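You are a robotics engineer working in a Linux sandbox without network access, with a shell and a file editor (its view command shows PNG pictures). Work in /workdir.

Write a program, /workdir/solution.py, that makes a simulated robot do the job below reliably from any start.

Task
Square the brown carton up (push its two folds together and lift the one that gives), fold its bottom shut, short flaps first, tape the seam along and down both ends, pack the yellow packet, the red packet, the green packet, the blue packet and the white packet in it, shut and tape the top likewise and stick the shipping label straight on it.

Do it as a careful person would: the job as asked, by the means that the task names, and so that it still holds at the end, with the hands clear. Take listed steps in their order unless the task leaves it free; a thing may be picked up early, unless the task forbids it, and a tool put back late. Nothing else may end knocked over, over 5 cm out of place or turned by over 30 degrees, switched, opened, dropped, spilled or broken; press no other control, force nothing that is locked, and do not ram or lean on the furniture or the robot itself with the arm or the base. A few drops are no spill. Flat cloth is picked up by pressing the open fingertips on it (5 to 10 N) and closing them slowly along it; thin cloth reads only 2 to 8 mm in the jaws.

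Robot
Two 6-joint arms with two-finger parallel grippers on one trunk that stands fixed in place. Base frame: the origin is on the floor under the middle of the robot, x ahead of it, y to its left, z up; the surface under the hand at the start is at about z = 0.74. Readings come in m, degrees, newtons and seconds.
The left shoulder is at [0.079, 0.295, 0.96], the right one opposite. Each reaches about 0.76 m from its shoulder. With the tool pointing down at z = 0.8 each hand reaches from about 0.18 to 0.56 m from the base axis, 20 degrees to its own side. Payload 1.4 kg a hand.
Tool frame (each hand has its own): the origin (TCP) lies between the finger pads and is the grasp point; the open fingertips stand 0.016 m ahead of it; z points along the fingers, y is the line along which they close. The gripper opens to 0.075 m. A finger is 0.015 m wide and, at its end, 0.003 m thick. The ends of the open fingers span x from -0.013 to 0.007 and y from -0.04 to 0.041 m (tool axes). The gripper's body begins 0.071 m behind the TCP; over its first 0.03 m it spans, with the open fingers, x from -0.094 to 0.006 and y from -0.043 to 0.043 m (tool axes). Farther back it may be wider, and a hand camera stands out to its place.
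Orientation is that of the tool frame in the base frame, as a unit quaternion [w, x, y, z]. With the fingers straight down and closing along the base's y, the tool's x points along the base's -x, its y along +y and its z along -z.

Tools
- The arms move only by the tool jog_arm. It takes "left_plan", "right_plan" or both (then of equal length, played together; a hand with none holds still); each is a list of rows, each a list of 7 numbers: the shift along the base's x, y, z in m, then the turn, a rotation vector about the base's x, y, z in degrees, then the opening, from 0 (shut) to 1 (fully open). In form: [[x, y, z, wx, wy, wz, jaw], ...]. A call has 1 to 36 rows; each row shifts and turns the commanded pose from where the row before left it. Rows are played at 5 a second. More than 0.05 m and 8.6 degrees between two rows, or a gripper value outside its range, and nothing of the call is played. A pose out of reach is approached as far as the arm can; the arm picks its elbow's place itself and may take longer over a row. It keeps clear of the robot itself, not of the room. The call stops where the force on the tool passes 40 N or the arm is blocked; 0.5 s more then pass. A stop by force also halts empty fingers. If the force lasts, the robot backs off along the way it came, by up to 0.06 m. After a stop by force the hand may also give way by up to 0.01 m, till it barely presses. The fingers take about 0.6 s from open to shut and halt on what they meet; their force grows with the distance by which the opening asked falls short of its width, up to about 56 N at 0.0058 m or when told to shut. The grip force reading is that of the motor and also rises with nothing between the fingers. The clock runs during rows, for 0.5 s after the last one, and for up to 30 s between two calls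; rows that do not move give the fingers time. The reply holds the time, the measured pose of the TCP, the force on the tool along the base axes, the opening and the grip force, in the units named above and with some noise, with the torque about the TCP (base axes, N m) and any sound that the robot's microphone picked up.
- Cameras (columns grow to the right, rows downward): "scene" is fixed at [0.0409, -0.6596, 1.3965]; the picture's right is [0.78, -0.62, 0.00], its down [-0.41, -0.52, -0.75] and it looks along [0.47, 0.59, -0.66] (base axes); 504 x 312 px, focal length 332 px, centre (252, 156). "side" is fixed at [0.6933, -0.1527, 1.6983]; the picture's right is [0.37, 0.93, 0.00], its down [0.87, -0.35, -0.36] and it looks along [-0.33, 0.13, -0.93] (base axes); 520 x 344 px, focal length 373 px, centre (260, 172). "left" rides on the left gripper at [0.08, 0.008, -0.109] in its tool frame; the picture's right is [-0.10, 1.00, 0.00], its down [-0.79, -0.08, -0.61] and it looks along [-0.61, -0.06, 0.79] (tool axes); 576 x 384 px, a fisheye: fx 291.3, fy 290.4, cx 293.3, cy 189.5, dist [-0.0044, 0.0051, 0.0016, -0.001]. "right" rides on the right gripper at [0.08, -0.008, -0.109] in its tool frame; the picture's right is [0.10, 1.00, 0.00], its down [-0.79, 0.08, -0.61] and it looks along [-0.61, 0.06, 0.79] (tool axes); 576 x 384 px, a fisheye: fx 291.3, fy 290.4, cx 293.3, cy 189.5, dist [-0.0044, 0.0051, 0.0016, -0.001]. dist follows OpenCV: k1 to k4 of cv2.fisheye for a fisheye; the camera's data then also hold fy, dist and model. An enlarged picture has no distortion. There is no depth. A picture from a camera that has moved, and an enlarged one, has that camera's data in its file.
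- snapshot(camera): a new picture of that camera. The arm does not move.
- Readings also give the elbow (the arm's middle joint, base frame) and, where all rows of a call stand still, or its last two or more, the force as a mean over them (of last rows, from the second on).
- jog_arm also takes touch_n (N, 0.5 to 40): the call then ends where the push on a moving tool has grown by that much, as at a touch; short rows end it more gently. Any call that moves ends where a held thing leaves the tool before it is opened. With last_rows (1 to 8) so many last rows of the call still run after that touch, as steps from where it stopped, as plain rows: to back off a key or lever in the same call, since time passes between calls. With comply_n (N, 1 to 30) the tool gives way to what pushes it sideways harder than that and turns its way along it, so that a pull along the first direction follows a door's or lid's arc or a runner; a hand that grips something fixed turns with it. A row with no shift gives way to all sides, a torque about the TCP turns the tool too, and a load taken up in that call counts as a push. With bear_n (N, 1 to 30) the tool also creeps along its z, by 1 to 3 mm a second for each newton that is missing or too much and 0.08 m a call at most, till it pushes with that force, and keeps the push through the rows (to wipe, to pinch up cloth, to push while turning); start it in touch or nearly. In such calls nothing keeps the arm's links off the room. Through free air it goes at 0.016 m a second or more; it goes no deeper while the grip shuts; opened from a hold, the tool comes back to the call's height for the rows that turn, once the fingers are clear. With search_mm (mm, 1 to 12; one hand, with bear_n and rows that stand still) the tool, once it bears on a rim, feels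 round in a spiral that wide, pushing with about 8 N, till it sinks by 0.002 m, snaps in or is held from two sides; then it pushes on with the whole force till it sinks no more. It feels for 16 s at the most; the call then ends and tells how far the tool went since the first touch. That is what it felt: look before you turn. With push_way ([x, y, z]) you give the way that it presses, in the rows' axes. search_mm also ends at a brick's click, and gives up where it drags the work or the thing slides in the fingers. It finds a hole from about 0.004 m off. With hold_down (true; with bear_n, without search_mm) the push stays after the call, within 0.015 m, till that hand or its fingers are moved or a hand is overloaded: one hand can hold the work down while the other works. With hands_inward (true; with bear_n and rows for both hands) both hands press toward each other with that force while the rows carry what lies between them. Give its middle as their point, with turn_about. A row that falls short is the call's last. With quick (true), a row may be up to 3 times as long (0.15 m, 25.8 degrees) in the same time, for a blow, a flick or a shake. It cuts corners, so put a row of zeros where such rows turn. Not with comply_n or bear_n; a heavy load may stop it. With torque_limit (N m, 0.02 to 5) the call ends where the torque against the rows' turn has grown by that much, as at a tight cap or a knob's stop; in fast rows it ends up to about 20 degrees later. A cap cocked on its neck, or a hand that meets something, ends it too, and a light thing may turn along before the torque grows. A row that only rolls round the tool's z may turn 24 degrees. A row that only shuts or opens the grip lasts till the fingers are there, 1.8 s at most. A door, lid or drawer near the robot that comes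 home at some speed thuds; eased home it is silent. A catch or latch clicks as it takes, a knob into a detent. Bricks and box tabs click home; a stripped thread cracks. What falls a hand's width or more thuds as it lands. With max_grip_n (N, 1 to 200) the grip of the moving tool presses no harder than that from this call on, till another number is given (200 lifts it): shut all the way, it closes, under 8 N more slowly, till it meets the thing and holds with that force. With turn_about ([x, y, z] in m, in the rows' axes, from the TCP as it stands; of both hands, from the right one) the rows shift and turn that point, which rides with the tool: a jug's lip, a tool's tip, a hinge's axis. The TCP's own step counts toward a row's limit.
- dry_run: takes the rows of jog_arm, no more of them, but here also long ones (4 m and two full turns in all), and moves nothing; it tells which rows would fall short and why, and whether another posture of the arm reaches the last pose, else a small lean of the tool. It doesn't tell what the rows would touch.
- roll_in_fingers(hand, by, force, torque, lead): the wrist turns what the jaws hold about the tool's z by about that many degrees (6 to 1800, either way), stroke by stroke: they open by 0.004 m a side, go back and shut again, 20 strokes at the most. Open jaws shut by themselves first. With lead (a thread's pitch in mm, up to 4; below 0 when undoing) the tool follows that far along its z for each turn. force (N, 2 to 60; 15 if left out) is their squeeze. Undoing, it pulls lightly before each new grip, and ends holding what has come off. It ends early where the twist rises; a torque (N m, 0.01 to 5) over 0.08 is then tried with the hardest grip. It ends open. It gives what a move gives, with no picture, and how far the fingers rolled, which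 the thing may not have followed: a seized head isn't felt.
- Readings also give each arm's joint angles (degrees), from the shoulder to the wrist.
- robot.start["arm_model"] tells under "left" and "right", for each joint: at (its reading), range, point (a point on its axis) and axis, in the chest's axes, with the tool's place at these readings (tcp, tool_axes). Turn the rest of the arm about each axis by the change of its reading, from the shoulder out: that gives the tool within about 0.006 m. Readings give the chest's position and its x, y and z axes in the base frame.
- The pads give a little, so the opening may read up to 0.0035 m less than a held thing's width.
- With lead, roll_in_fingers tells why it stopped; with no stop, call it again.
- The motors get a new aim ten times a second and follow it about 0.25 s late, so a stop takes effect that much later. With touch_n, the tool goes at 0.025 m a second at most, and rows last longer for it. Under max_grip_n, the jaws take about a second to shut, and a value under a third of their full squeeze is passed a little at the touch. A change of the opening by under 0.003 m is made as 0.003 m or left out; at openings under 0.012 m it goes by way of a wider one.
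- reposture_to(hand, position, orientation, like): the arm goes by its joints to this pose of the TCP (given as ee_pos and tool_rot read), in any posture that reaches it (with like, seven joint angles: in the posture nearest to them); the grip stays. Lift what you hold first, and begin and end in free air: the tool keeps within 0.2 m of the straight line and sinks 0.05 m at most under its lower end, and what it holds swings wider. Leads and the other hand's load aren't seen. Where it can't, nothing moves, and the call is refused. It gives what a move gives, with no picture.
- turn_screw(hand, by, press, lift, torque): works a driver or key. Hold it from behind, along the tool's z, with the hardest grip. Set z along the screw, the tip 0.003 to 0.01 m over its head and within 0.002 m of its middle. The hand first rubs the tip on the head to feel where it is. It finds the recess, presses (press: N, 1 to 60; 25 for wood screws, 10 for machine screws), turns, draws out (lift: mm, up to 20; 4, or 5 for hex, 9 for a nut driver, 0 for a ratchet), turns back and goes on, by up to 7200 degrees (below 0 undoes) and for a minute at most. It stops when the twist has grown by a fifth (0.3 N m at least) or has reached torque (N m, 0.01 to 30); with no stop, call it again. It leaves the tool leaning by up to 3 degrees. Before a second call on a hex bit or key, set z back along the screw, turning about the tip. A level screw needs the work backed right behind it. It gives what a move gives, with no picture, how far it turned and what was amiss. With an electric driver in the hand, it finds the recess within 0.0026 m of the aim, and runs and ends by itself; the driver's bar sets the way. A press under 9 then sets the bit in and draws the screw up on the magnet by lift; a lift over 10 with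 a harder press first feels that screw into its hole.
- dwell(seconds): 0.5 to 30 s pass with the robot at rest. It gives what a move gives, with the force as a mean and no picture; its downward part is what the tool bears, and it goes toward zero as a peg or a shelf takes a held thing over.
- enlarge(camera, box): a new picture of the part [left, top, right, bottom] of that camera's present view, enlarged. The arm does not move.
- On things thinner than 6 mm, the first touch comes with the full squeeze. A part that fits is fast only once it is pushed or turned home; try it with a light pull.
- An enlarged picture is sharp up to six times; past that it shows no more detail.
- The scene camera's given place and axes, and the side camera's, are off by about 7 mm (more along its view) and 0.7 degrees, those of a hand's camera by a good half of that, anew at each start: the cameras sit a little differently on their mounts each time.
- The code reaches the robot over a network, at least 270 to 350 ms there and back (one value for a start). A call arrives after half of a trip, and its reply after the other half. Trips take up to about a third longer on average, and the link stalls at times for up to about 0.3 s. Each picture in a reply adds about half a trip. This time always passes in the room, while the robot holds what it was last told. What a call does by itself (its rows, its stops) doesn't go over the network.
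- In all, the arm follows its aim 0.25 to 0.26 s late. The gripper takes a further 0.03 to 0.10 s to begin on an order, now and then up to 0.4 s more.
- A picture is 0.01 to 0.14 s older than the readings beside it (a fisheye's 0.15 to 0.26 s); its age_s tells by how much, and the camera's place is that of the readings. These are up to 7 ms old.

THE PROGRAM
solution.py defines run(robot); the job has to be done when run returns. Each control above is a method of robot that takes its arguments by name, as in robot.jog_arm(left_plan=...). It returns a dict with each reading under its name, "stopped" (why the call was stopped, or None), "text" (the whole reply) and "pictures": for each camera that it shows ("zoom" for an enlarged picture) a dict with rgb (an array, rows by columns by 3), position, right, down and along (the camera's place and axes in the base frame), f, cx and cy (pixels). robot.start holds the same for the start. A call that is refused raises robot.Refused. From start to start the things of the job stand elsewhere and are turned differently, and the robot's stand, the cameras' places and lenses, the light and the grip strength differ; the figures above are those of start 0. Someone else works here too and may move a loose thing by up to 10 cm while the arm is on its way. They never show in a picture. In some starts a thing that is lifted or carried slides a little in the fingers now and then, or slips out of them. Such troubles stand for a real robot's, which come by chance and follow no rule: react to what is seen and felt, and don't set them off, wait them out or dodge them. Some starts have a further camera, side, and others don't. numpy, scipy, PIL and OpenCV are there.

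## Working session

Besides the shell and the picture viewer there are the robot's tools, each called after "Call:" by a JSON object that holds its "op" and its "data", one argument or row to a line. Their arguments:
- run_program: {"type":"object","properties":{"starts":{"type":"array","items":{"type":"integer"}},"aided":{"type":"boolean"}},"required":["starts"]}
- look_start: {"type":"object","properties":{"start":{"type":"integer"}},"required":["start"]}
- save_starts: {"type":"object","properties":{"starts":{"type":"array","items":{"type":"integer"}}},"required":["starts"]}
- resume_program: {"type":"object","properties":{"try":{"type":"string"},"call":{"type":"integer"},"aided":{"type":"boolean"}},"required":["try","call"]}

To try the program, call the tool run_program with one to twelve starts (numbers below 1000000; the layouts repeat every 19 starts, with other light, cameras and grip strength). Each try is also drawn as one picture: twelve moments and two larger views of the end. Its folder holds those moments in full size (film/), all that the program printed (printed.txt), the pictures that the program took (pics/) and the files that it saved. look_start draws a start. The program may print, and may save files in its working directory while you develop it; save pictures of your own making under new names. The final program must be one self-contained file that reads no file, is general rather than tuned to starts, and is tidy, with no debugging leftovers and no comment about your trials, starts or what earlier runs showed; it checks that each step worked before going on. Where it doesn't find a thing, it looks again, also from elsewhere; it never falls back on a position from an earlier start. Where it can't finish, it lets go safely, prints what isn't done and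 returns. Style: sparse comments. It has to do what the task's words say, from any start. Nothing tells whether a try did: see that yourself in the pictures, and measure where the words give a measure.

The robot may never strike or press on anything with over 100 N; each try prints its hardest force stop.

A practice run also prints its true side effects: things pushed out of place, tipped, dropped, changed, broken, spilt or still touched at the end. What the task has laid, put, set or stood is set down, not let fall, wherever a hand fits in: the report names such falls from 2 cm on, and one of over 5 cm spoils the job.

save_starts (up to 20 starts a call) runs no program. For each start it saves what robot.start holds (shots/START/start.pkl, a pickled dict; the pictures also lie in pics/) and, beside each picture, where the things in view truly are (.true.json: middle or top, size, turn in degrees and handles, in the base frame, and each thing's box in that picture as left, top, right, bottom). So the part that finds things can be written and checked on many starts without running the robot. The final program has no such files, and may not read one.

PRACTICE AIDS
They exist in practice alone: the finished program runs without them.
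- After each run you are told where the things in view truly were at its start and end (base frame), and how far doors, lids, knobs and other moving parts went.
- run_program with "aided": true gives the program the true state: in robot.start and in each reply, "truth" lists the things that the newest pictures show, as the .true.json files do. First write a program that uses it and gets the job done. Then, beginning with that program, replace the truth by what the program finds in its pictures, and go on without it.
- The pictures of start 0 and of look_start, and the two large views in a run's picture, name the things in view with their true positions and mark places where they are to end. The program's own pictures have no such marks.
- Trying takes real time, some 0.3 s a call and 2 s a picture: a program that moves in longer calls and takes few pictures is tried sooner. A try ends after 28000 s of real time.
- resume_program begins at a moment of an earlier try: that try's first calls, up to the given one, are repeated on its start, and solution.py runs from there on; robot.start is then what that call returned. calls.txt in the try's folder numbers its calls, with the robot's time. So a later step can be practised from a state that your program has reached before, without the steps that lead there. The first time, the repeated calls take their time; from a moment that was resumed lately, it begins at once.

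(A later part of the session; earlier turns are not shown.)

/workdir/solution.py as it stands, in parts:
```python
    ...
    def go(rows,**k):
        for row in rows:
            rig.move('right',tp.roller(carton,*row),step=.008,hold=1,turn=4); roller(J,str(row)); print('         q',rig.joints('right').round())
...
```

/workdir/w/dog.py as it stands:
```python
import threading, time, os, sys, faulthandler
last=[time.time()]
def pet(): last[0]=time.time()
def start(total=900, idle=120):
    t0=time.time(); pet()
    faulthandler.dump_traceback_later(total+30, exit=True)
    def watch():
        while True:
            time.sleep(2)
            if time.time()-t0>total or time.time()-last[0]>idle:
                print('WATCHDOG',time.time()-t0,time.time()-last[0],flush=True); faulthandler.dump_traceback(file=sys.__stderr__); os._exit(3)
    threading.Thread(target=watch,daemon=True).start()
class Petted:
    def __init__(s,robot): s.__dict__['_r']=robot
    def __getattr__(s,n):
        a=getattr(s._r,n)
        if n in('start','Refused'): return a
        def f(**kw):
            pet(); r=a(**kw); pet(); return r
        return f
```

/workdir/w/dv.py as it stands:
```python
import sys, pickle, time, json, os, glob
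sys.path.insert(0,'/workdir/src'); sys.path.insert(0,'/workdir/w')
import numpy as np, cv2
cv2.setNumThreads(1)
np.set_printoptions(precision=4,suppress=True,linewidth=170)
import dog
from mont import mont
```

```bash
cd /workdir; cat src/rig.py; cat lg; sed -n 1,200p w/hz.py
```

```text
from arm import *

# ---------------------------------------------------------------- motion

NO_BALLS = np.zeros((0, 4))
PARK = {h: pose((0.27, -0.47 * SIDE[h], 1.0), DOWN) for h in HANDS}


class Press:
    """A tool pose at which a point (the fingertip if none is given) is to exert a force."""

    def __init__(self, T, force, point=None):
        self.T, self.force = T, force
        self.point = apply(T, FINGERTIP) if point is None else point


class Load:
    """What a hand carries, in its tool frame."""

    def __init__(self, balls=NO_BALLS, weight=0.0, middle=np.zeros(3)):
        self.balls, self.weight, self.middle = balls, weight, middle


class Rig:
    """Both arms. Poses given and returned are true ones; the joints' offsets are allowed for here."""

    def __init__(self, robot):
        self.robot, self.reply = robot, robot.start
        self.arm = {h: Arm(h, self.reply['arm_model'][h], vec(*self.reply['chest position'])) for h in HANDS}
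        self.sent = {h: self.read(h) for h in HANDS}
        self.unsure = {h: False for h in HANDS}
        self.jaw = {h: min(self.opening(h), STROKE) for h in HANDS}
        self.load = {h: Load() for h in HANDS}
        self.things, self.heard, self.idle = {}, [], set(HANDS)

    def call(self, name, **args):
        try:
            reply = getattr(self.robot, name)(**args)
        except self.robot.Refused as refusal:
            raise Trouble(f'{name} was refused: {refusal}') from None
        if 'left_ee_pos' in reply:
            self.reply = reply
        self.heard += re.findall(r'heard: (.*)', reply.get('text') or '')
        return reply

    def read(self, h):
        w, x, y, z = self.reply[h + '_tool_rot']
        return pose(self.reply[h + '_ee_pos'] + self.arm[h].shift, Rotation.from_quat([x, y, z, w]).as_matrix())

    def correct(self, h, offset, shift):
        arm = self.arm[h]
        self.sent[h] = shifted(self.sent[h], shift - arm.shift)
        arm.base, arm.offset, arm.shift = arm.base + shift - arm.shift, offset, shift

    def joints(self, h):
        return self.arm[h].true(self.arm[h].ik(self.read(h))[0])

    def aimed(self, h):
        return self.arm[h].true(self.arm[h].ik(self.sent[h])[0])

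    def tool(self, h):
        return self.arm[h].fk(self.joints(h))

    def opening(self, h):
        return self.reply[h + '_opening']

    def force(self, h):
        return vec(*self.reply[h + '_ft_force'])

    def lead(self, h, q):
        arm, load = self.arm[h], self.load[h]
        return arm.give(q, apply(arm.fk(q), load.middle), Z * load.weight) if load.weight else 0

    def command(self, h, goal):
        arm = self.arm[h]
        T = goal.T if isinstance(goal, Press) else goal
        q, margin = arm.ik(T)
        if margin < 1:
            near = arm.nearest(T, keep=1.5)
            q, margin = arm.ik(near)
            if margin < 0 or angle(T, near) > 20:
                raise Trouble(f'the {h} hand cannot reach {T[:3, 3].round(3)}')
        lead = self.lead(h, q) + (arm.give(q, goal.point, goal.force) if isinstance(goal, Press) else 0)
        return arm.fk(arm.motor(q, lead))

    def play(self, paths, jaw=None, step=0.03, turn=7.0, hold=0, **options):
        """Plays commanded poses, the same number for each hand; True if it ended at a touch."""
        self.jaw.update({h: w for h, w in (jaw or {}).items() if w is not None})
        self.idle -= set(paths)
        track = {h: [self.sent[h]] for h in paths}
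        for ends in zip(*paths.values()):
            legs = [(h, track[h][-1], end) for h, end in zip(paths, ends)]
            n = max(max(norm((b - a)[:3, 3]) / step, angle(a, b) / turn, 1) for _, a, b in legs)
            n = math.ceil(n - 1e-6)
            for h, a, b in legs:
                track[h] += [blend(a, b, (k + 1) / n) for k in range(n)]
        for h in track:
            track[h] += track[h][-1:] * hold
        for first in range(0, len(next(iter(track.values()))) - 1, 36):
            plans = {}
            for h, poses in track.items():
                part = poses[first:first + 37]
                plans[h + '_plan'] = [[*map(float, (b - a)[:3, 3]), *map(float, np.degrees(logr(b[:3, :3] @ a[:3, :3].T))),
                                       float(min(1.0, self.jaw[h] / STROKE))] for a, b in zip(part, part[1:])]
                self.sent[h] = part[-1]
            reply = self.call('jog_arm', **plans, **options)
            short = re.search(r'.*out of reach.*', reply['text'])
            if reply['stopped'] or short:
                for h in track:
                    self.sent[h], self.unsure[h] = self.read(h), True
                if 'touch_n' in options and not short and 'limit' not in reply['stopped']:
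                    return True
                raise Trouble(reply['stopped'] or short.group())
        return False

    def move(self, h, goals, jaw=None, **options):
        goals = goals if isinstance(goals, list) else [goals]
        return self.play({h: [self.command(h, g) for g in goals]}, {h: jaw}, **options)

    def move_both(self, pairs, **options):
        return self.play({h: [self.command(h, pair[k]) for pair in pairs] for k, h in enumerate(HANDS)}, **options)

    def grip(self, h, jaw, force=None, hold=3):
        options = {} if force is None else {'max_grip_n': force}
        self.play({h: [self.sent[h]]}, {h: jaw}, hold=hold, **options)
        return self.opening(h)

    def settle(self, h, T, within=0.002):
        """Takes out what the soft joints trail; for free air."""
        now = self.tool(h)
        if norm((T - now)[:3, 3]) > within:
            self.play({h: [pose(self.sent[h][:3, 3] + 0.8 * (T - now)[:3, 3], self.sent[h][:3, :3])]})

    def boxes(self, ignore=()):
        return [box for name, boxes in self.things.items() if name not in ignore for box in boxes]

    def clearance(self, h, q, jaw=None, ignore=(), other=True, load=None, floor=TABLE):
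        """Clearance of the arm at joints q from the table, the things, the trunk and the other arm."""
        arm, load = self.arm[h], self.load[h].balls if load is None else load
        hull = arm.balls(q)
        fine = arm.balls(q, np.vstack([hand_balls(self.jaw[h] if jaw is None else jaw), load]))[..., 4:, :]
        room = np.minimum(box_gap(fine, self.boxes(ignore)), (fine[..., 2] - fine[..., 3]).min(-1) - floor)
        room = np.minimum(room, trunk_gap(np.concatenate([hull[..., 4:, :], fine[..., 11:, :]], -2)))
        room = np.minimum(room, gap(hull[..., :3, :], hull[..., 15:, :]) - 0.025)
        if other:
            o = OTHER[h]
            theirs = self.arm[o].balls(self.aimed(o), np.vstack([HULL_BALLS, self.load[o].balls]))
            room = np.minimum(room, gap(arm.balls(q, np.vstack([HULL_BALLS, load])), theirs) - 0.02)
        return room

    def ease(self, h, poses, jaw=STROKE, ignore=(), load=NO_BALLS, floor=TABLE - 0.03):
        """The least margin along a path, or along each of several: degrees at the joints, millimetres from things."""
        q, margin = self.arm[h].ik(np.array([g.T if isinstance(g, Press) else g for g in poses]))
        ease = margin.min(-1, keepdims=True)
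        within = ease[..., 0] > 0
        room = self.clearance(h, q[within], jaw, ignore, False, load, floor)
        ease[within] = np.minimum(ease[within], 1000 * room.min(-1, keepdims=True))
        return ease[..., 0]

    def route(self, h, a, b, margin, **what):
        """A list of postures from a to b with free straight joint moves between them, or None."""
        arm, ends = self.arm[h], np.array([a, b])
        at_ends = self.clearance(h, ends, **what)

        def free(p, q):
            path = np.linspace(p, q, int(np.abs(q - p).max() / 2.5) + 2)
            allowed = (at_ends - 0.002 + 0.0006 * np.abs(path[:, None] - ends).max(-1)).min(-1)
            return (self.clearance(h, path, **what) >= np.minimum(allowed, margin)).all()

        if free(a, b):
            return [a, b]
        rng = np.random.default_rng(0)
        away = [arm.nearest(shifted(backed(T, back), Z * up)) for T in arm.fk(ends)
                for back, up in ((0.04, 0), (0.1, 0), (0, 0.04), (0, 0.09), (0, 0.15), (0, 0.22), (0.05, 0.1))]
        away, reach = arm.ik(np.array(away))
        wild = a + rng.uniform(0, 1, (400, 1)) * (b - a) + rng.normal(0, 1, (400, 6)) * (20, 25, 25, 30, 25, 25)
        wild = wild[(arm.margin(wild) > 6) & (wild[:, 2] > 35) & (np.abs(wild[:, 4] - 90) < 70)]
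        wild = wild[(np.abs(arm.ik(arm.fk(wild))[0] - wild).max(-1) < 1) & (arm.fk(wild)[:, 2, 2] < 0)]
        nodes = np.vstack([ends, away[reach > 2], wild[self.clearance(h, wild, **what) > margin + 0.01][:70]])
        cost = norm((nodes[:, None] - nodes) * (1.5, 1.5, 1, 0.7, 0.7, 0.4)) + 8
        known = set()
        for _ in range(400):
            before = dijkstra(cost, directed=False, indices=1, return_predecessors=True)[1]
            if before[0] < 0:
                break
            chain = [0]
            while chain[-1] != 1:
                chain.append(before[chain[-1]])
            for i, j in zip(chain, chain[1:]):
                if (i, j) not in known and not free(nodes[i], nodes[j]):
                    cost[i, j] = cost[j, i] = 0
                    break
                known.add((i, j))
            else:
                return list(nodes[chain])
        return None

    def travel(self, h, goal, jaw=None, ignore=(), step=0.045, hold=0):
        """Goes round everything to a pose or a posture."""
        arm = self.arm[h]
        if goal.shape == (4, 4):
            goal, margin = arm.ik(arm.nearest(goal, keep=2))
            if margin < 0:
                raise Trouble(f'the {h} hand cannot get there')
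        what = dict(jaw=self.opening(h) if jaw is None else jaw, ignore=ignore)
        o = OTHER[h]
        if o in self.idle and gap(arm.balls(np.linspace(self.joints(h), goal, 8)), self.arm[o].balls(self.aimed(o))).min() < 0.045:
            self.idle.clear()
            self.park(o)
        for margin in (0.025, 0.01, 0.002):
            route = self.route(h, self.joints(h), goal, margin, **what)
            if route:
                break
        else:
            raise Trouble(f'no free way for the {h} hand')
        poses = [self.sent[h]] * (2 if what['jaw'] < self.opening(h) - 0.01 else 0)
        for p, q in zip(route, route[1:]):
            line = np.linspace(p, q, 60)
            line = arm.fk(arm.motor(line, self.lead(h, line)))
            last = line[0]
            for T, after in zip(line[1:], line[2:]):
                if norm((after - last)[:3, 3]) > step or angle(after, last) > 8:
                    poses.append(T)
                    last = T
            poses.append(line[-1])
        self.play({h: poses}, {h: jaw}, step=0.049, turn=8.5, hold=hold)
        if self.unsure[h]:
            x, y, z, w = map(float, Rotation.from_matrix(self.sent[h][:3, :3]).as_quat())
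            self.call('reposture_to', hand=h, position=[*map(float, self.sent[h][:3, 3] - arm.shift)],
                      orientation=[w, x, y, z], like=[*map(float, self.reply[h + '_joint angles'])])
            self.unsure[h] = False

    def travel_both(self, pair, jaws=(None, None), ignore=()):
        goals, jaws = dict(zip(HANDS, pair)), dict(zip(HANDS, jaws))
        postures = {h: self.arm[h].ik(goals[h])[0] for h in HANDS}
        apart = {h: gap(self.arm[h].balls(postures[h]), self.arm[OTHER[h]].balls(self.aimed(OTHER[h]))) for h in HANDS}
        first = max(HANDS, key=apart.get)
        if apart[first] < 0.04:
            self.park(OTHER[first])
        self.idle.clear()
        for h in (first, OTHER[first]):
            self.travel(h, goals[h], jaws[h], ignore)

    def park(self, h, jaw=None):
        if norm((self.tool(h) - PARK[h])[:3, 3]) > 0.03:
            self.travel(h, PARK[h], jaw)
#!/bin/bash
# lg RUNDIR [from-pattern] : log of a run
f=/workdir/runs/$1/log.txt; [ -f $f ] || f=$(ls -d /workdir/runs/$1*|head -1)/log.txt
if [ -z "$2" ]; then grep -E '^==|!!|STOPPED|>>|now|Error' $f | cut -c1-230; else awk "/$2/,0" $f | cut -c1-${4:-190} | head -${3:-70}; fi
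from dv import *
from sight import *
class Shim:
    """robot with watchdog, call counter and the newest truth"""
    def __init__(s,robot,limit):
        sys.stdout=open('log.txt','w',buffering=1); dog.start(limit,200)
        s._r=robot; s.Refused=robot.Refused; s.start=dict(robot.start); s.n=0; s.truth={}; s.time=s.start.get('time_s',0); s.note(s.start)
    def note(s,r):
        s.time=r.get('time_s',s.time)
        for t in r.get('truth') or []: s.truth[t['name']]=dict(t,at=s.time)
    def __getattr__(s,n):
        a=getattr(s._r,n)
        def f(**kw):
            dog.pet(); r=a(**kw); dog.pet(); s.n+=1; s.note(r)
            if n not in('snapshot','enlarge'):
                extra=[l[:200] for l in r['text'].split('\n') if l and not l.startswith(('stops so far','stopped in','left_','right_','time_s','chest','left joints allow','right joints allow'))]
                if extra: print('   >> %.0fs'%s.time,extra)
            return r
        return f
OFF0={'left':vec(-.2,.3,-.3,.9,.1,-.2),'right':vec(-.6,.2,0,.4,-1.2,2.8)}
def rig0(robot,limit=900):
    r=Shim(robot,limit); S=pickle.load(open('/workdir/shots/0/start.pkl','rb'))
    if 'left_ee_pos' not in r.start: r.start=r.dwell(seconds=.5)
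    r.start.setdefault('arm_model',S['arm_model']); r.start.setdefault('chest position',S['chest position'])
    rig=Rig(r)
    for h in HANDS: rig.correct(h,OFF0[h],0*X)
    return r,rig
def show(rig,h,tag=''):
    T=rig.tool(h); e=(rig.read(h)-rig.sent[h])[:3,3]*1000
    print('  %s t%.0f %s p%s e%s er%.1f F%s o%.4f g%.0f q%s'%(tag,rig.reply['time_s'],h[0],T[:3,3].round(3),e.round(),angle(rig.read(h),rig.sent[h]),rig.force(h),rig.opening(h),rig.reply[h+'_finger_force'],rig.joints(h).round().astype(int)))
def snap(r,cam,name=None):
    p=r.snapshot(camera=cam)['pictures'][cam]
    if name: cv2.imwrite(name+'.png',p['rgb'][...,::-1])
    return Picture(cam,p)
def zoomat(r,cam,P,rad,name):
    c=snap(r,cam); uv=c.project(np.asarray(P,float)); k=rad/norm(P-c.T[:3,3])*c.f[0]
    p=r.enlarge(camera=cam,box=[int(b) for b in(max(0,uv[0]-k*1.5),max(0,uv[1]-k),min(c.w,uv[0]+k*1.5),min(c.h,uv[1]+k))])['pictures']['zoom']
    cv2.imwrite(name+'.png',p['rgb'][...,::-1])
def tell(r,word,cams=('side','scene')):
    for c in cams: snap(r,c)
    for k,t in r.truth.items():
        if any(w in k for w in word.split('|')) and t['at']>r.time-3: print('    ',{a:b for a,b in t.items() if a not in('box','at')})
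```

```bash
cd /workdir; sed -n 296,374p src/carton.py; cat src/room.py
```

```text
        self.room.put_carton(replace(self.room.carton, ends=0.54 * most, shear=0))

    def pinch_corner(self, side, up):
        rig = self.rig
        rig.move('left', [self.corner(side, up, 0.02), self.corner(side, up)], step=0.015)
        require(rig.grip('left', 0, 15, hold=5) > 0.0012, 'the fingers missed the flap')

    def holder(self, a, w, z, tilt=35, lean=25):
        return self.finger('right', a, w, z, -tilt, lean)

    def fold_near(self):
        """The left hand folds the near flap; it jams on a short flap that the right hand isn't keeping down."""
        rig, start, holder = self.rig, self.room.carton.near, self.holder
        rig.travel_both((self.corner(-1, start, 0.07), holder(0.03, 0, 0.12, 25, 30)), (0.042, 0))
        rig.move('right', [holder(-0.06, 0.03, 0.11, 30, 30), holder(-0.06, 0.04, 0.04), holder(-0.06, 0.04, -0.012)], step=0.015)
        self.pinch_corner(-1, start)
        rig.move('left', [self.corner(-1, up) for up in np.linspace(start, 43, 4)], turn=5)
        rig.move('right', holder(-0.04, 0.046, 0.014, 27, 14), step=0.015)
        for a, *slant in ((0.06, 2, 8), (-0.052, 25, 12)):
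            rig.move('right', [holder(a, 0.04, z, *slant) for z in (0.03, -0.012)], step=0.02)
            rig.move('left', [self.corner(-1, up) for up in (60, 75)], turn=5, hold=1)
            jammed = rig.tool('left')[2, 3] - self.corner(-1, 75)[2, 3] > 0.011
            if jammed:
                rig.move('left', self.corner(-1, 60), turn=5)
            rig.move('right', holder(a, 0.04, 0.045, *slant))
            if not jammed:
                break
        else:
            raise Trouble('the near flap jams')
        rig.move('right', [holder(0.075, -0.035, 0.055, 15, 20), holder(0.075, -0.035, 0.024, 15, 20)], step=0.02)
        rig.move('left', self.corner(-1, 66), 0.036, hold=2)
        rig.move('left', self.corner(-1, 60, 0.055))

    def press_near(self):
        rig, flat = self.rig, self.holder(0.075, -0.036, 0.004, 15, 20)
        rig.move('right', [flat, Press(flat, -Z * 8)], step=0.01, hold=1)
        self.room.put_carton(replace(self.room.carton, near=90, ends=90))
        require(self.height('right') < 0.012, 'the near flap does not go down')

    def fold_far(self):
        rig, start = self.rig, self.room.carton.far
        rig.travel('left', self.corner(1, start, 0.07), 0.042)
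        self.pinch_corner(1, start)
        rig.move('left', [self.corner(1, up) for up in (*np.linspace(start, 74, 6), 58, 41)], turn=5)
        rig.grip('left', 0.042)
        rig.move('left', self.corner(1, 41, 0.06))
        self.room.put_carton(replace(self.room.carton, far=38))

    def height(self, h, point=FINGERTIP):
        return apply(inv(self.room.carton.rim()) @ self.rig.tool(h), point)[..., 2]

    def hold_flaps(self):
        """One open finger of the left hand takes the far flap down, the other takes over the near one."""
        rig, room, jaw = self.rig, self.room, 0.055
        arc = [self.finger('left', -0.085, 0.087 - jaw / 2 - 0.06 * sin(up), 0.005 + 0.06 * cos(up), 28, 0) for up in (20, 35, 50, 70, 90)]
        rig.travel('left', shifted(arc[0], Z * 0.03), jaw)
        rig.move('left', arc + [Press(arc[-1], -Z * 16)], step=0.01, hold=1)
        room.put_carton(replace(room.carton, far=90))
        rig.move('right', [self.holder(0.085, -0.036, 0.03, 15, 20), self.holder(0.1, -0.03, 0.07, 15, 20)])
        require(self.height('left', FINGERTIP + np.outer((-1, 1), Y * jaw / 2)).max() < 0.011, 'the flaps are not flat under the fingers')

    def fold_flaps(self):
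        """Ends with the left hand keeping the flaps shut."""
        rig, room = self.rig, self.room
        if room.carton.near < 20:
            self.fold_ends()
            room.see_carton(HANDS, ['ends'])
        if room.carton.far < 20 and room.carton.near < 46:
            self.fold_near()
        else:
            arc = [self.holder(0.075, 0.055 * sin(up) - 0.0865, 0.055 * cos(up), 15, 20) for up in (10, 30, 50, 70)]
            rig.travel('right', shifted(arc[0], Z * 0.04), 0)
            rig.move('right', arc, step=0.012)
        self.press_near()
        room.see_carton(['left'])
        if room.carton.far < 30:
            self.fold_far()
        self.hold_flaps()
        room.see_carton(['right'], pictures=[room.eyes.take('left')])
from sight import *

# ---------------------------------------------------------------- the room

UNEXPLORED = [Box(pose((0.65, 0, TABLE)), (1, 2, 0.2)), Box(pose((0.8, 0, 0.9)), (0.44, 2, 0.6))]
RESTING = (PACKET, PACKET[[0, 2, 1]], PACKET[[1, 2, 0]])
FEEDER_IN_LABEL = pose((0, 0.026, -0.0375))
GOOD = 0.5


def step_in(profile, first, last):
    """The index from first to last at which a profile rises most."""
    return max(range(max(first, 3), min(last, len(profile) - 3)), key=lambda k: sum(profile[k:k + 3]) - sum(profile[k - 3:k]))


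def shift_between(A, B):
    return norm((A - B)[:3, 3]) + 0.001 * abs(wrap(heading(A[:, 0]) - heading(B[:, 0]), 180))


def outline(box):
    return [apply(box.T, p) for p in block(2 * box.half + 0.01)]


class Room:
    """What stands where, as far as it has been seen."""

    def __init__(self, rig):
        self.rig, self.eyes = rig, Eyes(rig)
        self.rng = np.random.default_rng(1)
        self.where, self.size, self.carton = {}, {colour: PACKET for colour in COLOURS}, None
        self.guesses, self.missing = [], set()
        self.edge = self.right_edge = self.wood = None
        rig.things['unexplored'] = UNEXPLORED

    def parts(self, name, T):
        if name == 'gun':
            return [Box(T @ pose(middle), size) for middle, size in GUN_BOXES]
        if name == 'label':
            return [Box(T @ FEEDER_IN_LABEL, FEEDER), Box(T, (*LABEL, 0.002))]
        return [Box(T, self.size[name])]

    def put(self, name, T):
        self.where[name], self.rig.things[name] = T, self.parts(name, T)

    def put_carton(self, carton):
        self.carton, self.rig.things['carton'] = carton, carton.boxes()

    def tour(self, spread=0):
        """Pictures of the whole table by both hands."""
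        pictures = []
        for h in HANDS:
            self.rig.park(OTHER[h])
            for q in LOOKING_POSTURES + self.rng.uniform(-spread, spread, LOOKING_POSTURES.shape):
                self.rig.travel(h, q, STROKE, hold=2)
                pictures.append(self.eyes.take(h))
        return pictures

    def viewpoint(self, h, points, earlier=(), ignore=(), rise=(40, 88)):
        """A posture from which the camera has a free view of the points, unlike the earlier ones."""
        rig, arm, n, between = self.rig, self.rig.arm[h], 3000, self.rng.uniform
        middle = points.mean(0)
        radius = norm(points - middle).max()
        turn, up, tilt, roll = np.radians([between(0, 360, n), between(*rise, n), between(10, 26, n), between(0, 360, n)])
        way = np.stack([np.cos(turn) * np.cos(up), np.sin(turn) * np.cos(up), np.sin(up)], -1)
        sight = np.stack([-np.sin(tilt), between(-0.25, 0.25, n), np.cos(tilt)], -1)
        R = tool(-way, np.stack([np.cos(roll), np.sin(roll), 0 * roll], -1)) @ np.swapaxes(tool(sight, X), 1, 2)
        eye = middle + way * (between(0.2, 0.33, (n, 1)) + 0.7 * radius)
        q, margin = arm.ik(pose(eye - R @ self.eyes.mount[h][:3, 3], R))
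        keep = (margin > 6) & (np.abs(q[:, 4] - 90) < 65)
        q, eye, way, R = q[keep], eye[keep], way[keep], R[keep] @ self.eyes.mount[h][:3, :3]
        seen = self.eyes.bare[h].shows((points - eye[:, None]) @ R)
        cost = norm((q - rig.joints(h)) * (1.5, 1.5, 1, 0.7, 0.7, 0.5)) / 500 + 0.5 * norm(eye - middle)
        for picture in earlier:
            cost += 2 * np.maximum(way @ unit(picture.T[:3, 3] - middle) - 0.7, 0)
        best = np.argsort(cost - seen.mean(1))[:150]
        best = best[rig.clearance(h, q[best], jaw=STROKE) > 0.025][:40]
        require(len(best), f'the {h} hand finds no place to look from')
        rays = points[:, None] + (eye[best, None, None] - points[:, None]) * np.linspace(0.05, 0.95, 16)[:, None]
        rays = np.pad(rays, ((0, 0),) * 3 + ((0, 1),), constant_values=0.008)
        other = rig.arm[OTHER[h]].balls(rig.joints(OTHER[h]))
        clear = (gap(rays, other) > 0) & (box_gap(rays, rig.boxes(('unexplored', *ignore))) > 0)
        return q[best[np.argmin(cost[best] - (seen[best] & clear).mean(1))]]

    def look(self, hands, points, **how):
        pictures = []
        for h in hands:
            self.rig.travel(h, self.viewpoint(h, points, pictures, **how), STROKE, hold=1)
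            pictures.append(self.eyes.take(h))
            self.rig.idle.add(h)
        return pictures

    def clutter(self, but=()):
        """Polygons that may look like card."""
        boxes = [box for name, boxes in self.rig.things.items() if name not in ('carton', 'unexplored', *but) for box in boxes]
        return [traced(rectangle(0.1, 1.2, self.wood - 0.005, 1, TABLE), 10)] + [p for box in boxes for p in outline(box)]

    def survey(self, pictures):
        table, card = (fused(pictures, kind, TABLE) for kind in ('table', 'card'))
        row, column = (lambda x: round((x - SEARCH_CORNER[0]) / SEARCH_RES)), (lambda y: round((y - SEARCH_CORNER[1]) / SEARCH_RES))
        top = np.maximum(table, card)
        near = step_in(top[:, column(-0.5):column(0.3)].mean(1), row(0.1), row(0.36))
        right = step_in(top[near + 3:near + 70].mean(0), 0, column(-0.45))
        wood = step_in((card - table)[near + 3:near + 110].mean(0), column(0.1), column(0.5))
        self.edge = SEARCH_CORNER[0] + near * SEARCH_RES
        self.right_edge, self.wood = SEARCH_CORNER[1] + vec(right, wood) * SEARCH_RES
        x, y, yaw = search(pictures, LEAFLET_SHAPE, TABLE, range(-15, 16, 3), 1,
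                           lambda x, y: (abs(x - self.edge - 0.45) < 0.12) & (y < self.wood - 0.2))[0]
        self.rig.things['leaflet'] = [Box(placed(x, y, TABLE, yaw) @ pose((0.1, 0, 0.15), rot(Y, 12)), (0.12, 0.44, 0.33))]
        for name in ('gun', 'label', 'green', 'blue', 'red', 'yellow', 'white'):
            if not self.pick_out(name, pictures):
                self.hunt(name)
        x, y, yaw = search(pictures, FLAT_SHAPE, TABLE, range(-175, 0, 5), 1, lambda x, y: y < self.wood - 0.15)[0]
        self.put_carton(Carton(x, y, yaw, shear=FLAT_SHEAR))
        self.fit_carton(best_views(pictures, self.carton.shape(), 5), [self.carton])
        del self.rig.things['unexplored']

    def forms(self, name, tumbled):
        """(shape, height of its origin, size) for the ways in which a thing may lie."""
        if name in COLOURS:
            return ([(packet_shape(name, size), TABLE + size[2] / 2, size) for size in RESTING] if tumbled
                    else [(packet_shape(name), TABLE + PACKET[2] / 2, PACKET)])
        return [(GUN_SHAPE, TABLE + 0.029, None) if name == 'gun' else (LABEL_SHAPE, TABLE + FEEDER[2], None)]

    def pick_out(self, name, pictures, near=None, tumbled=False):
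        """Finds a thing in pictures, anywhere or where it was; True if it is there."""
        others = [T[:2, 3] for other, T in self.where.items() if other != name and other in self.rig.things]
        yaws = range(-140, -39, 10) if name == 'label' else range(0, 360, 10)

        def vacant(x, y):
            return np.all([x > self.edge] + [np.hypot(x - a, y - b) > 0.045 for a, b in others], 0)

        results = []
        for shape, z, size in self.forms(name, tumbled):
            def shape_at(v):
                return moved(shape, placed(v[0], v[1], z, v[2]))

            starts = (search(pictures, shape, z, yaws, 3, vacant) if near is None
                      else [vec(*near[:2, 3], heading(near[:, 0]))])
            for start in starts:
                views = best_views(pictures, shape_at(start), 4)
                if views:
                    v, quality = fit(views, shape_at, start, (0.006, 0.006, 4))
                    results.append((quality, placed(v[0], v[1], z, v[2]), size))
                    if quality > 0.7:
                        break
        quality, T, size = max(results, key=lambda r: r[0], default=(0, None, None))
        if quality < GOOD:
            return False
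        self.size[name] = size
        self.put(name, T)
        self.missing.discard(name)
        return True

    def again(self, name, pictures):
        """Finds a thing that has been seen before."""
        return any(self.pick_out(name, pictures, near, tumbled) for tumbled in (False, True)[:1 + (name in COLOURS)]
                   for near in (self.where[name], None))

    def check(self, h, name):
        """Makes sure of a thing's place with this hand's camera, from where it is or else from better places."""
        picture, before = self.eyes.take(h), self.where[name]
        if self.pick_out(name, [picture], before) and shift_between(before, self.where[name]) < 0.02:
            return True
        self.put(name, before)
        if not self.again(name, [picture] + self.look([h, h], circle(before[:3, 3], 0.12, 8), ignore=[name])):
            self.lose(name, before[:3, 3])
            raise Trouble(f'the {name} is not where it was')
        return False

    def lose(self, name, near):
        self.where[name] = placed(*near[:2], TABLE, 0)
        self.rig.things[name] = [Box(self.where[name], (0.2, 0.2, 0.12))]
        self.missing.add(name)

    def hunt(self, name):
        """Looks for a thing round its last place and then all over the table."""
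        places = [vec(self.edge + x, y, TABLE) for y in (0.2, -0.05, -0.4) for x in (0.1, 0.32)]
        if name in self.where:
            places = [self.where[name][:3, 3]] + sorted(places, key=lambda p: norm(p - self.where[name][:3, 3]))
        for place in places:
            h = 'left' if place[1] > -0.1 else 'right'
            self.rig.park(OTHER[h])
            pictures = self.look([h, h], circle(place, 0.12, 8), ignore=[name])
            if any(self.pick_out(name, pictures, None, tumbled) for tumbled in (False, True)[:1 + (name in COLOURS)]):
                return
        raise Trouble(f'the {name} is nowhere to be seen')

    def fit_carton(self, pictures, guesses, free=(), reach=0.0):
        """Fits the best of the guesses, tried within reach of where they stand; True if that matches."""
        names, clutter = ('x', 'y', 'yaw', *free), self.clutter()
        windows = [Window(p, guesses[0].shape(), reach + 0.1, clutter) for p in pictures]
        span = np.arange(-reach, reach + 0.001, 0.03)
        guesses = [replace(c, x=c.x + dx, y=c.y + dy) for c in guesses for dx, dy in grid(span, span)]
        guess = max(guesses, key=lambda c: sum(w.score(shape) for shape in [c.shape()] for w in windows))

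        def carton_at(v):
            carton = replace(guess, **dict(zip(names, map(float, v))))
            return replace(carton, shear=FLAT_SHEAR if carton.shear > 80 else max(carton.shear, -45))

        v, self.quality = fit(pictures, lambda v: carton_at(v).shape(), [getattr(guess, name) for name in names],
                              (0.012, 0.012, 4) + (8,) * len(free), clutter)
        if self.quality > GOOD:
            self.put_carton(carton_at(v))
        return self.quality > GOOD

    def see_carton(self, hands=HANDS, free=(), pictures=()):
        guesses, pictures = self.guesses or [self.carton], list(pictures)
        for reach in (0, 0.12):
            pictures += self.look(hands, guesses[0].plates()[[0, 1, 3, 4, 6, 7, 9, 10], 2:].reshape(-1, 3), ignore=['carton'])
            if self.fit_carton(pictures, guesses, free, reach):
                self.guesses = []
                return self.carton
        raise Trouble('the carton is not as expected')
```

```bash
cd /workdir; cat src/shapes.py
```

```text
from eyes import *

# ---------------------------------------------------------------- shapes

COLOURS = ('yellow', 'red', 'green', 'blue', 'white')
PACKET = vec(0.095, 0.05, 0.034)
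HALF_LONG, HALF_SHORT, HALF_HIGH, SHUT, FLAP = 0.1238, 0.088, 0.0505, 0.053, 0.085
FLAT_SHEAR = 87
LABEL, FEEDER = vec(0.076, 0.114), vec(0.12, 0.118, 0.075)
ROLL, ROLLER = vec(0.035, 0.009, 0), vec(0.139, -0.05, 0)
GUN_BOXES = (((0.035, 0.009, 0), (0.106, 0.106, 0.058)), ((-0.087, -0.017, -0.003), (0.134, 0.024, 0.052)),
             ((0.118, -0.036, 0), (0.07, 0.055, 0.058)))


def rectangle(x0, x1, y0, y1, z):
    return np.array([(x0, y0, z), (x1, y0, z), (x1, y1, z), (x0, y1, z)])


def circle(middle, radius, n=16):
    return np.array([middle + radius * level(360 * k / n) for k in range(n)])


def traced(corners, n):
    """A polygon with n points to each edge, so that it bends with the fisheye."""
    s = (np.arange(n) / n)[:, None]
    return (corners[:, None] * (1 - s) + np.roll(corners, -1, 0)[:, None] * s).reshape(-1, 3)


def prism(top, height, n=3):
    low = top - Z * height
    sides = [np.array([top[k - 1], top[k], low[k], low[k - 1]]) for k in range(len(top))]
    return [traced(p, n) for p in [top] + sides]


def block(size, middle=np.zeros(3), n=3):
    x, y, z = np.asarray(size) / 2
    return prism(rectangle(-x, x, -y, y, z) + middle, 2 * z, n)


def moved(shape, T):
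    return [(kind, [apply(T, p) for p in polygons]) for kind, polygons in shape]


def packet_shape(colour, size=None):
    """Layers of (what shows there, polygons); without a size the packet lies print up."""
    body = block(PACKET if size is None else size)
    layers = [(colour + ' top', body[:1])] + ([] if colour == 'white' else [(colour + ' side', body)])
    if size is None:
        stripe = traced(rectangle(-0.0475, 0.0475, -0.025, -0.014, 0.017), 3)
        layers += [('red' if colour in ('yellow', 'white') else 'white', [stripe]),
                   ('disc', [circle(vec(-0.03, 0.006, 0.017), 0.013)])]
    return layers


@dataclass(frozen=True)
class Carton:
    """Lying, its upper end faces the robot. The angles are those of the upper end's flaps."""
    x: float
    y: float
    yaw: float
    shear: float = 0
    standing: bool = False
    floored: bool = False
    near: float = 0
    far: float = 0
    ends: float = 0

    @property
    def deep(self):
        return SHUT if self.floored else HALF_HIGH + FLAP

    def at(self, z):
        return placed(self.x, self.y, z, self.yaw)

    def rim(self):
        return self.at(TABLE + self.deep + SHUT)

    def frame(self):
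        if self.standing:
            return self.at(TABLE + self.deep)
        return self.at(TABLE + 0.004 + (HALF_SHORT - 0.004) * cos(self.shear)) @ pose(R=rot(X, 90))

    def plates(self):
        less = 0.0046 * abs(sin(self.shear))
        end, side = (HALF_LONG - less) * X, (HALF_SHORT - less) * vec(sin(self.shear), cos(self.shear), 0)
        corners = [-end - side, end - side, end + side, side - end]
        plates = []
        for k, upper in enumerate((self.near, self.ends, self.far, self.ends)):
            a, b = corners[k], corners[(k + 1) % 4]
            along = unit(b - a)
            inward = vec(-along[1], along[0], 0)
            plates.append(np.array([a, b, b, a]) + np.outer((1, 1, -1, -1), Z * HALF_HIGH))
            for up, bent in ((1, upper), (-1, 90 * self.floored)):
                foot = np.array([a + along * 0.004, b - along * 0.004]) + Z * up * HALF_HIGH
                plates.append(np.vstack([foot, foot[::-1] + FLAP * (Z * up * cos(bent) + inward * sin(bent))]))
        return apply(self.frame(), np.vstack(plates)).reshape(-1, 4, 3)

    def shape(self):
        return moved(FLAT_SHAPE, self.at(TABLE)) if self.shear > 80 else [('card', [traced(p, 6) for p in self.plates()])]

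    def boxes(self):
        return [Box(pose(p.mean(0), tool(p[3] - p[0], p[1] - p[0])), (norm(p[1] - p[0]), 0.004, norm(p[3] - p[0])))
                for p in self.plates()]


FLAT_SHAPE = [('card', prism(rectangle(-0.2025, 0.2025, -0.134, 0.134, 0.012), 0.012, 8))]
GUN_SHAPE = [('handle', [circle(ROLL + Z * 0.027, 0.037)] + block((0.13, 0.02, 0.034), vec(-0.089, -0.017, 0))),
             ('roll', prism(circle(ROLL + Z * 0.024, 0.053), 0.048, 1))]
LABEL_SHAPE = [('paper', [traced(rectangle(-0.038, 0.038, -0.057, 0.057, 0), 4)]),
               ('feeder', [traced(rectangle(-0.056, 0.056, -0.022, 0.079, 0), 4)])]
LEAFLET_SHAPE = [('white', [rectangle(0, 0.035, -0.2, 0.2, 0)])]
```

```bash
cd /workdir; grep -n "def tape1" -A22 w/dev0.py | cut -c1-220; grep -n "class Tp" -A22 w/dev0.py | cut -c1-220; ls runs/055_start0 runs/053_start0; grep -n -i "rip\|snap" runs/055_start0/printed.txt runs/055_start0/log.txt 2>/dev/null | cut -c1-200 | head -30
```

```text
313:def tape1(b,t):
314-    K=t.K; st=t.st; c,u=t.c,t.u
315-    T=gunat(c+u*.20,-u,0)@t.gf; jq(b,'right',[AR['right'].ik(shifted(T,Z*.02))[0]],n=20,turn=6); gunrep(b)
316-    b.go('right',[K(.17,-.052,0),K(.14,-.052,0)],step=.012); st()
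317-    b.go('right',[K(.136,-.052,0,6)],turn=3,hold=1); st()
318-    b.go('right',[K(.136,-.02,0,6,-1),K(.136,.0,0,5,-1),K(.132,.018,0,2,0)],step=.008,turn=3); st()
319-    b.go('right',[K(.118,.02,0,0,0),K(.116,.014,0,0,7)],step=.008,turn=3); st()
320-    b.go('right',[K(.03,.014,3,1,7)],step=.008,turn=3); st('b0',.05)
321-    b.go('left',pose(b.cmd['left'][:3,3]-b.cmd['left'][:3,2]*.04,b.cmd['left'][:3,:3]),show=False)
322-    Lp=sidehold(b,c,u); jq(b,'left',[AR['left'].ik(Lp(.035,0))[0]],n=16,jaw=0)
323-    b.go('left',[Lp(0,0),Lp(0,10)],step=.012,turn=3); st()
324-    b.go('right',[K(.03-.14*s,.014,3+45*s,1,7) for s in np.linspace(0,1,15)],step=.03,turn=4); st('b1')
325-def tape2(b,t):
326-    K=t.K; st=t.st; c,u=t.c,t.u
327-    b.go('right',[K(-.122-.014*cs(p),.014*sn(p),48,-5*cs(p),7*sn(p)) for p in(90,60,30,0)],step=.008,turn=3); st()
328-    b.go('right',[K(-.136,-.052,48,-5)],step=.008,turn=3); st('b2',-.1); b.zoomat('side',c-u*.15,.2,'b3')
329-def putgun(b,G2,gf):
330-    F=lambda T:fix(b,'right',T)
331-    jq(b,'right',[AR['right'].ik(shifted(G2@gf,Z*.2))[0]],n=20,turn=6)
332-    b.go('right',F(shifted(G2@gf,Z*.04)),step=.02,show=False); b.go('right',F(shifted(G2@gf,Z*.001)),step=.008,hold=1); gunrep(b)
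333-    b.go('right',b.cmd['right'],.7,hold=3,show=False)
334-    b.go('right',F(shifted(G2@gf,Z*.12)),step=.03,show=False); gunrep(b)
335-def padpose(P,u,s,tilt,fw,cam=-1,half=.1238):
200:class Tp:
201-    def __init__(s,b,c,yaw,dp=vec(.003,-.003,.02),dR=None):
202-        s.b=b; s.c=c; s.u=level(yaw); s.v=np.cross(Z,s.u); s.gf=grip(5,-.042,True,gz=-.007)
203-    def K(s,a,h,l,fn=0,fd=0,w=0):
204-        # fn: force toward drag (N), fd: force down; gravity and load by joint compliance
205-        b=s.b; ch=b.chain['right']; G=gunat(s.c+s.u*a+Z*h+s.v*w,-s.u,l); q,m=ch.ik(G@s.gf,b.q('right'),80)
206-        if m>.002: print('IK miss',m,q.round())
207-        T,pts,ax=ch.frames(q); tau=np.zeros(6)
208-        for p,f in((apply(G,ROLLER),-s.u*fn-Z*fd),(apply(G,vec(.02,0,0)),Z*4.7)):
209-            tau+=np.cross(ax,p-pts)@f
210-        return ch.fk(q-OFF[0]['right']+tau/KQ)
211-    def st(s,n=None,at=0):
212-        b=s.b; T=true(b,'right')@inv(s.gf); p=apply(T,ROLLER)-s.c
213-        print('   roller',np.round([p@s.u,p@s.v,p[2]],4),'lean %.1f'%math.degrees(math.asin(T[:3,0]@s.u)),'tq',b.r['right_wrist_torque'],'Fl',b.F('left')); rep(b)
214-        if n: b.zoomat('scene',s.c+s.u*at,.13,n)
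215-KQ=vec(1.8,4,4,.33,.19,.2)
216-def load(b,h,T,f,p=None,q0=None):
217-    ch=b.chain[h]; q,m=ch.ik(T,b.q(h) if q0 is None else q0,80)
218-    if m>.002: print('IK miss',h,m,q.round())
219-    T,pts,ax=ch.frames(q); p=apply(T,vec(0,0,.016)) if p is None else p
220-    return ch.fk(q-OFF[0][h]+np.cross(ax,p-pts)@f/KQ)
221-def jq(b,h,qs,n=8,**kw):
222-    c=b.chain[h]; q0=c.ik(b.cmd[h],b.q(h))[0]; P=[]
runs/053_start0:
a0.png
a1.png
a2.png
a3.png
a4.png
a5.png
calls.txt
film
film.png
log.txt
pics
printed.txt
solution.py
state.pkl

runs/055_start0:
a0.png
a1.png
a2.png
a3.png
b0.png
b1.png
b2.png
b3.png
calls.txt
film
film.png
ft.pkl
log.txt
pics
printed.txt
solution.py
state.pkl
runs/055_start0/log.txt:82:   >> ['heard: rip']
runs/055_start0/log.txt:86:   >> ['heard: rip']
runs/055_start0/log.txt:90:   >> ['heard: rip']
runs/055_start0/log.txt:94:   >> ['heard: rip, rip']
runs/055_start0/log.txt:102:   >> ['heard: rip, rip']
runs/055_start0/log.txt:109:   >> ['heard: rip']
```

```bash
cd /workdir; cat runs/085_start5/log.txt | cut -c1-200; sed -n 1,162p src/arm.py | grep -n "def give" -A14
```

```text
state /workdir/states/5/495.6.pkl 495.6
      roller (0.15, -0.056, -12) a157 w2 z-52 lean-11 side-0 yaw0 F[-10.  -2.  -7.]
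         q [-19.  30.  83.   3.  22. -14.]
      roller (0.14, -0.056, -12) a139 w-0 z-55 lean-12 side0 yaw0 F[11.  2. -2.]
         q [-19.  29.  86.   3.  22. -13.]
      roller (0.136, -0.056, -12, 6) a135 w5 z-56 lean-12 side-0 yaw1 F[15.  1. -3.]
         q [-18.  28.  87.   1.  21. -13.]
      roller (0.136, -0.04, -12, 6) a135 w7 z-41 lean-11 side-1 yaw2 F[ 5.  0. -9.]
         q [-18.  27.  85.   4.  21. -13.]
      roller (0.136, -0.025, -12, 6) a135 w7 z-26 lean-12 side-1 yaw1 F[ 6.  1. -9.]
         q [-18.  27.  82.   7.  21. -13.]
      roller (0.136, -0.01, -12, 6) a135 w7 z-11 lean-12 side-1 yaw1 F[ 6.  1. -9.]
         q [-18.  27.  79.  10.  21. -13.]
      roller (0.137, -0.01, -12, 0) a140 w1 z-8 lean-12 side-0 yaw0 F[ 3.  1. -4.]
         q [-18.  27.  78.  11.  22. -13.]
      roller (0.139, 0.016, -12) a141 w1 z20 lean-11 side-0 yaw0 F[-11.  -1.  -9.]
         q [-19.  27.  71.  18.  22. -13.]
      roller (0.118, 0.018, -6.0) a113 w-1 z19 lean-7 side-0 yaw1 F[10.  2. -1.]
         q [-16.  17.  84.  14.  24. -16.]
   >> 514s ['heard: rip']
      roller (0.116, 0.013, 0, 0, 7) a110 w-0 z12 lean-2 side-0 yaw0 F[ 6. -0.  7.]
         q [-15.  11.  93.   8.  27. -18.]
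   >> 516s ['heard: rip']
      roller (0.09, 0.013, 0, 1, 7) a92 w3 z12 lean0 side-0 yaw1 F[6. 1. 6.]
         q [-13.   6.  99.   5.  29. -18.]
   >> 518s ['heard: rip']
      roller (0.05, 0.013, 0, 1, 7) a54 w3 z13 lean0 side-0 yaw1 F[7. 2. 4.]
         q [ -9.  -2. 107.   3.  32. -17.]
   >> 520s ['heard: rip, rip']
      roller (-0.01, 0.013, 0, 1, 7) a-7 w1 z13 lean0 side-0 yaw1 F[5. 1. 6.]
         q [ -3. -13. 118.   1.  38. -13.]
   >> 526s ['heard: snap']
132:    def give(self, q, point, force):
133-        """How far (degrees) the command has to lead q to exert this force at this point."""
134-        _, pts, axes = self.frames(q)
135-        lever = np.asarray(point)[..., None, :] - pts
136-        return dot(np.cross(axes, lever), np.asarray(force)[..., None, :]) / STIFFNESS
137-
138-    def error(self, q):
139-        """How far (degrees) the joints stand from what their motors read: zero offset, sag and play."""
140-        lever = self.give(q, apply(self.fk(q), vec(-0.04, 0, -0.1)), -Z) * STIFFNESS
141-        return self.offset + SAG * lever + PLAY * np.tanh(lever / 0.005)
142-
143-    def cancelling(self, offset):
144-        """The shift of the base that makes up for these offsets in the middle of the work space."""
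145-        return (self.fk(self.zeroed) - self.fk(self.zeroed + offset))[:3, 3]
146-
```

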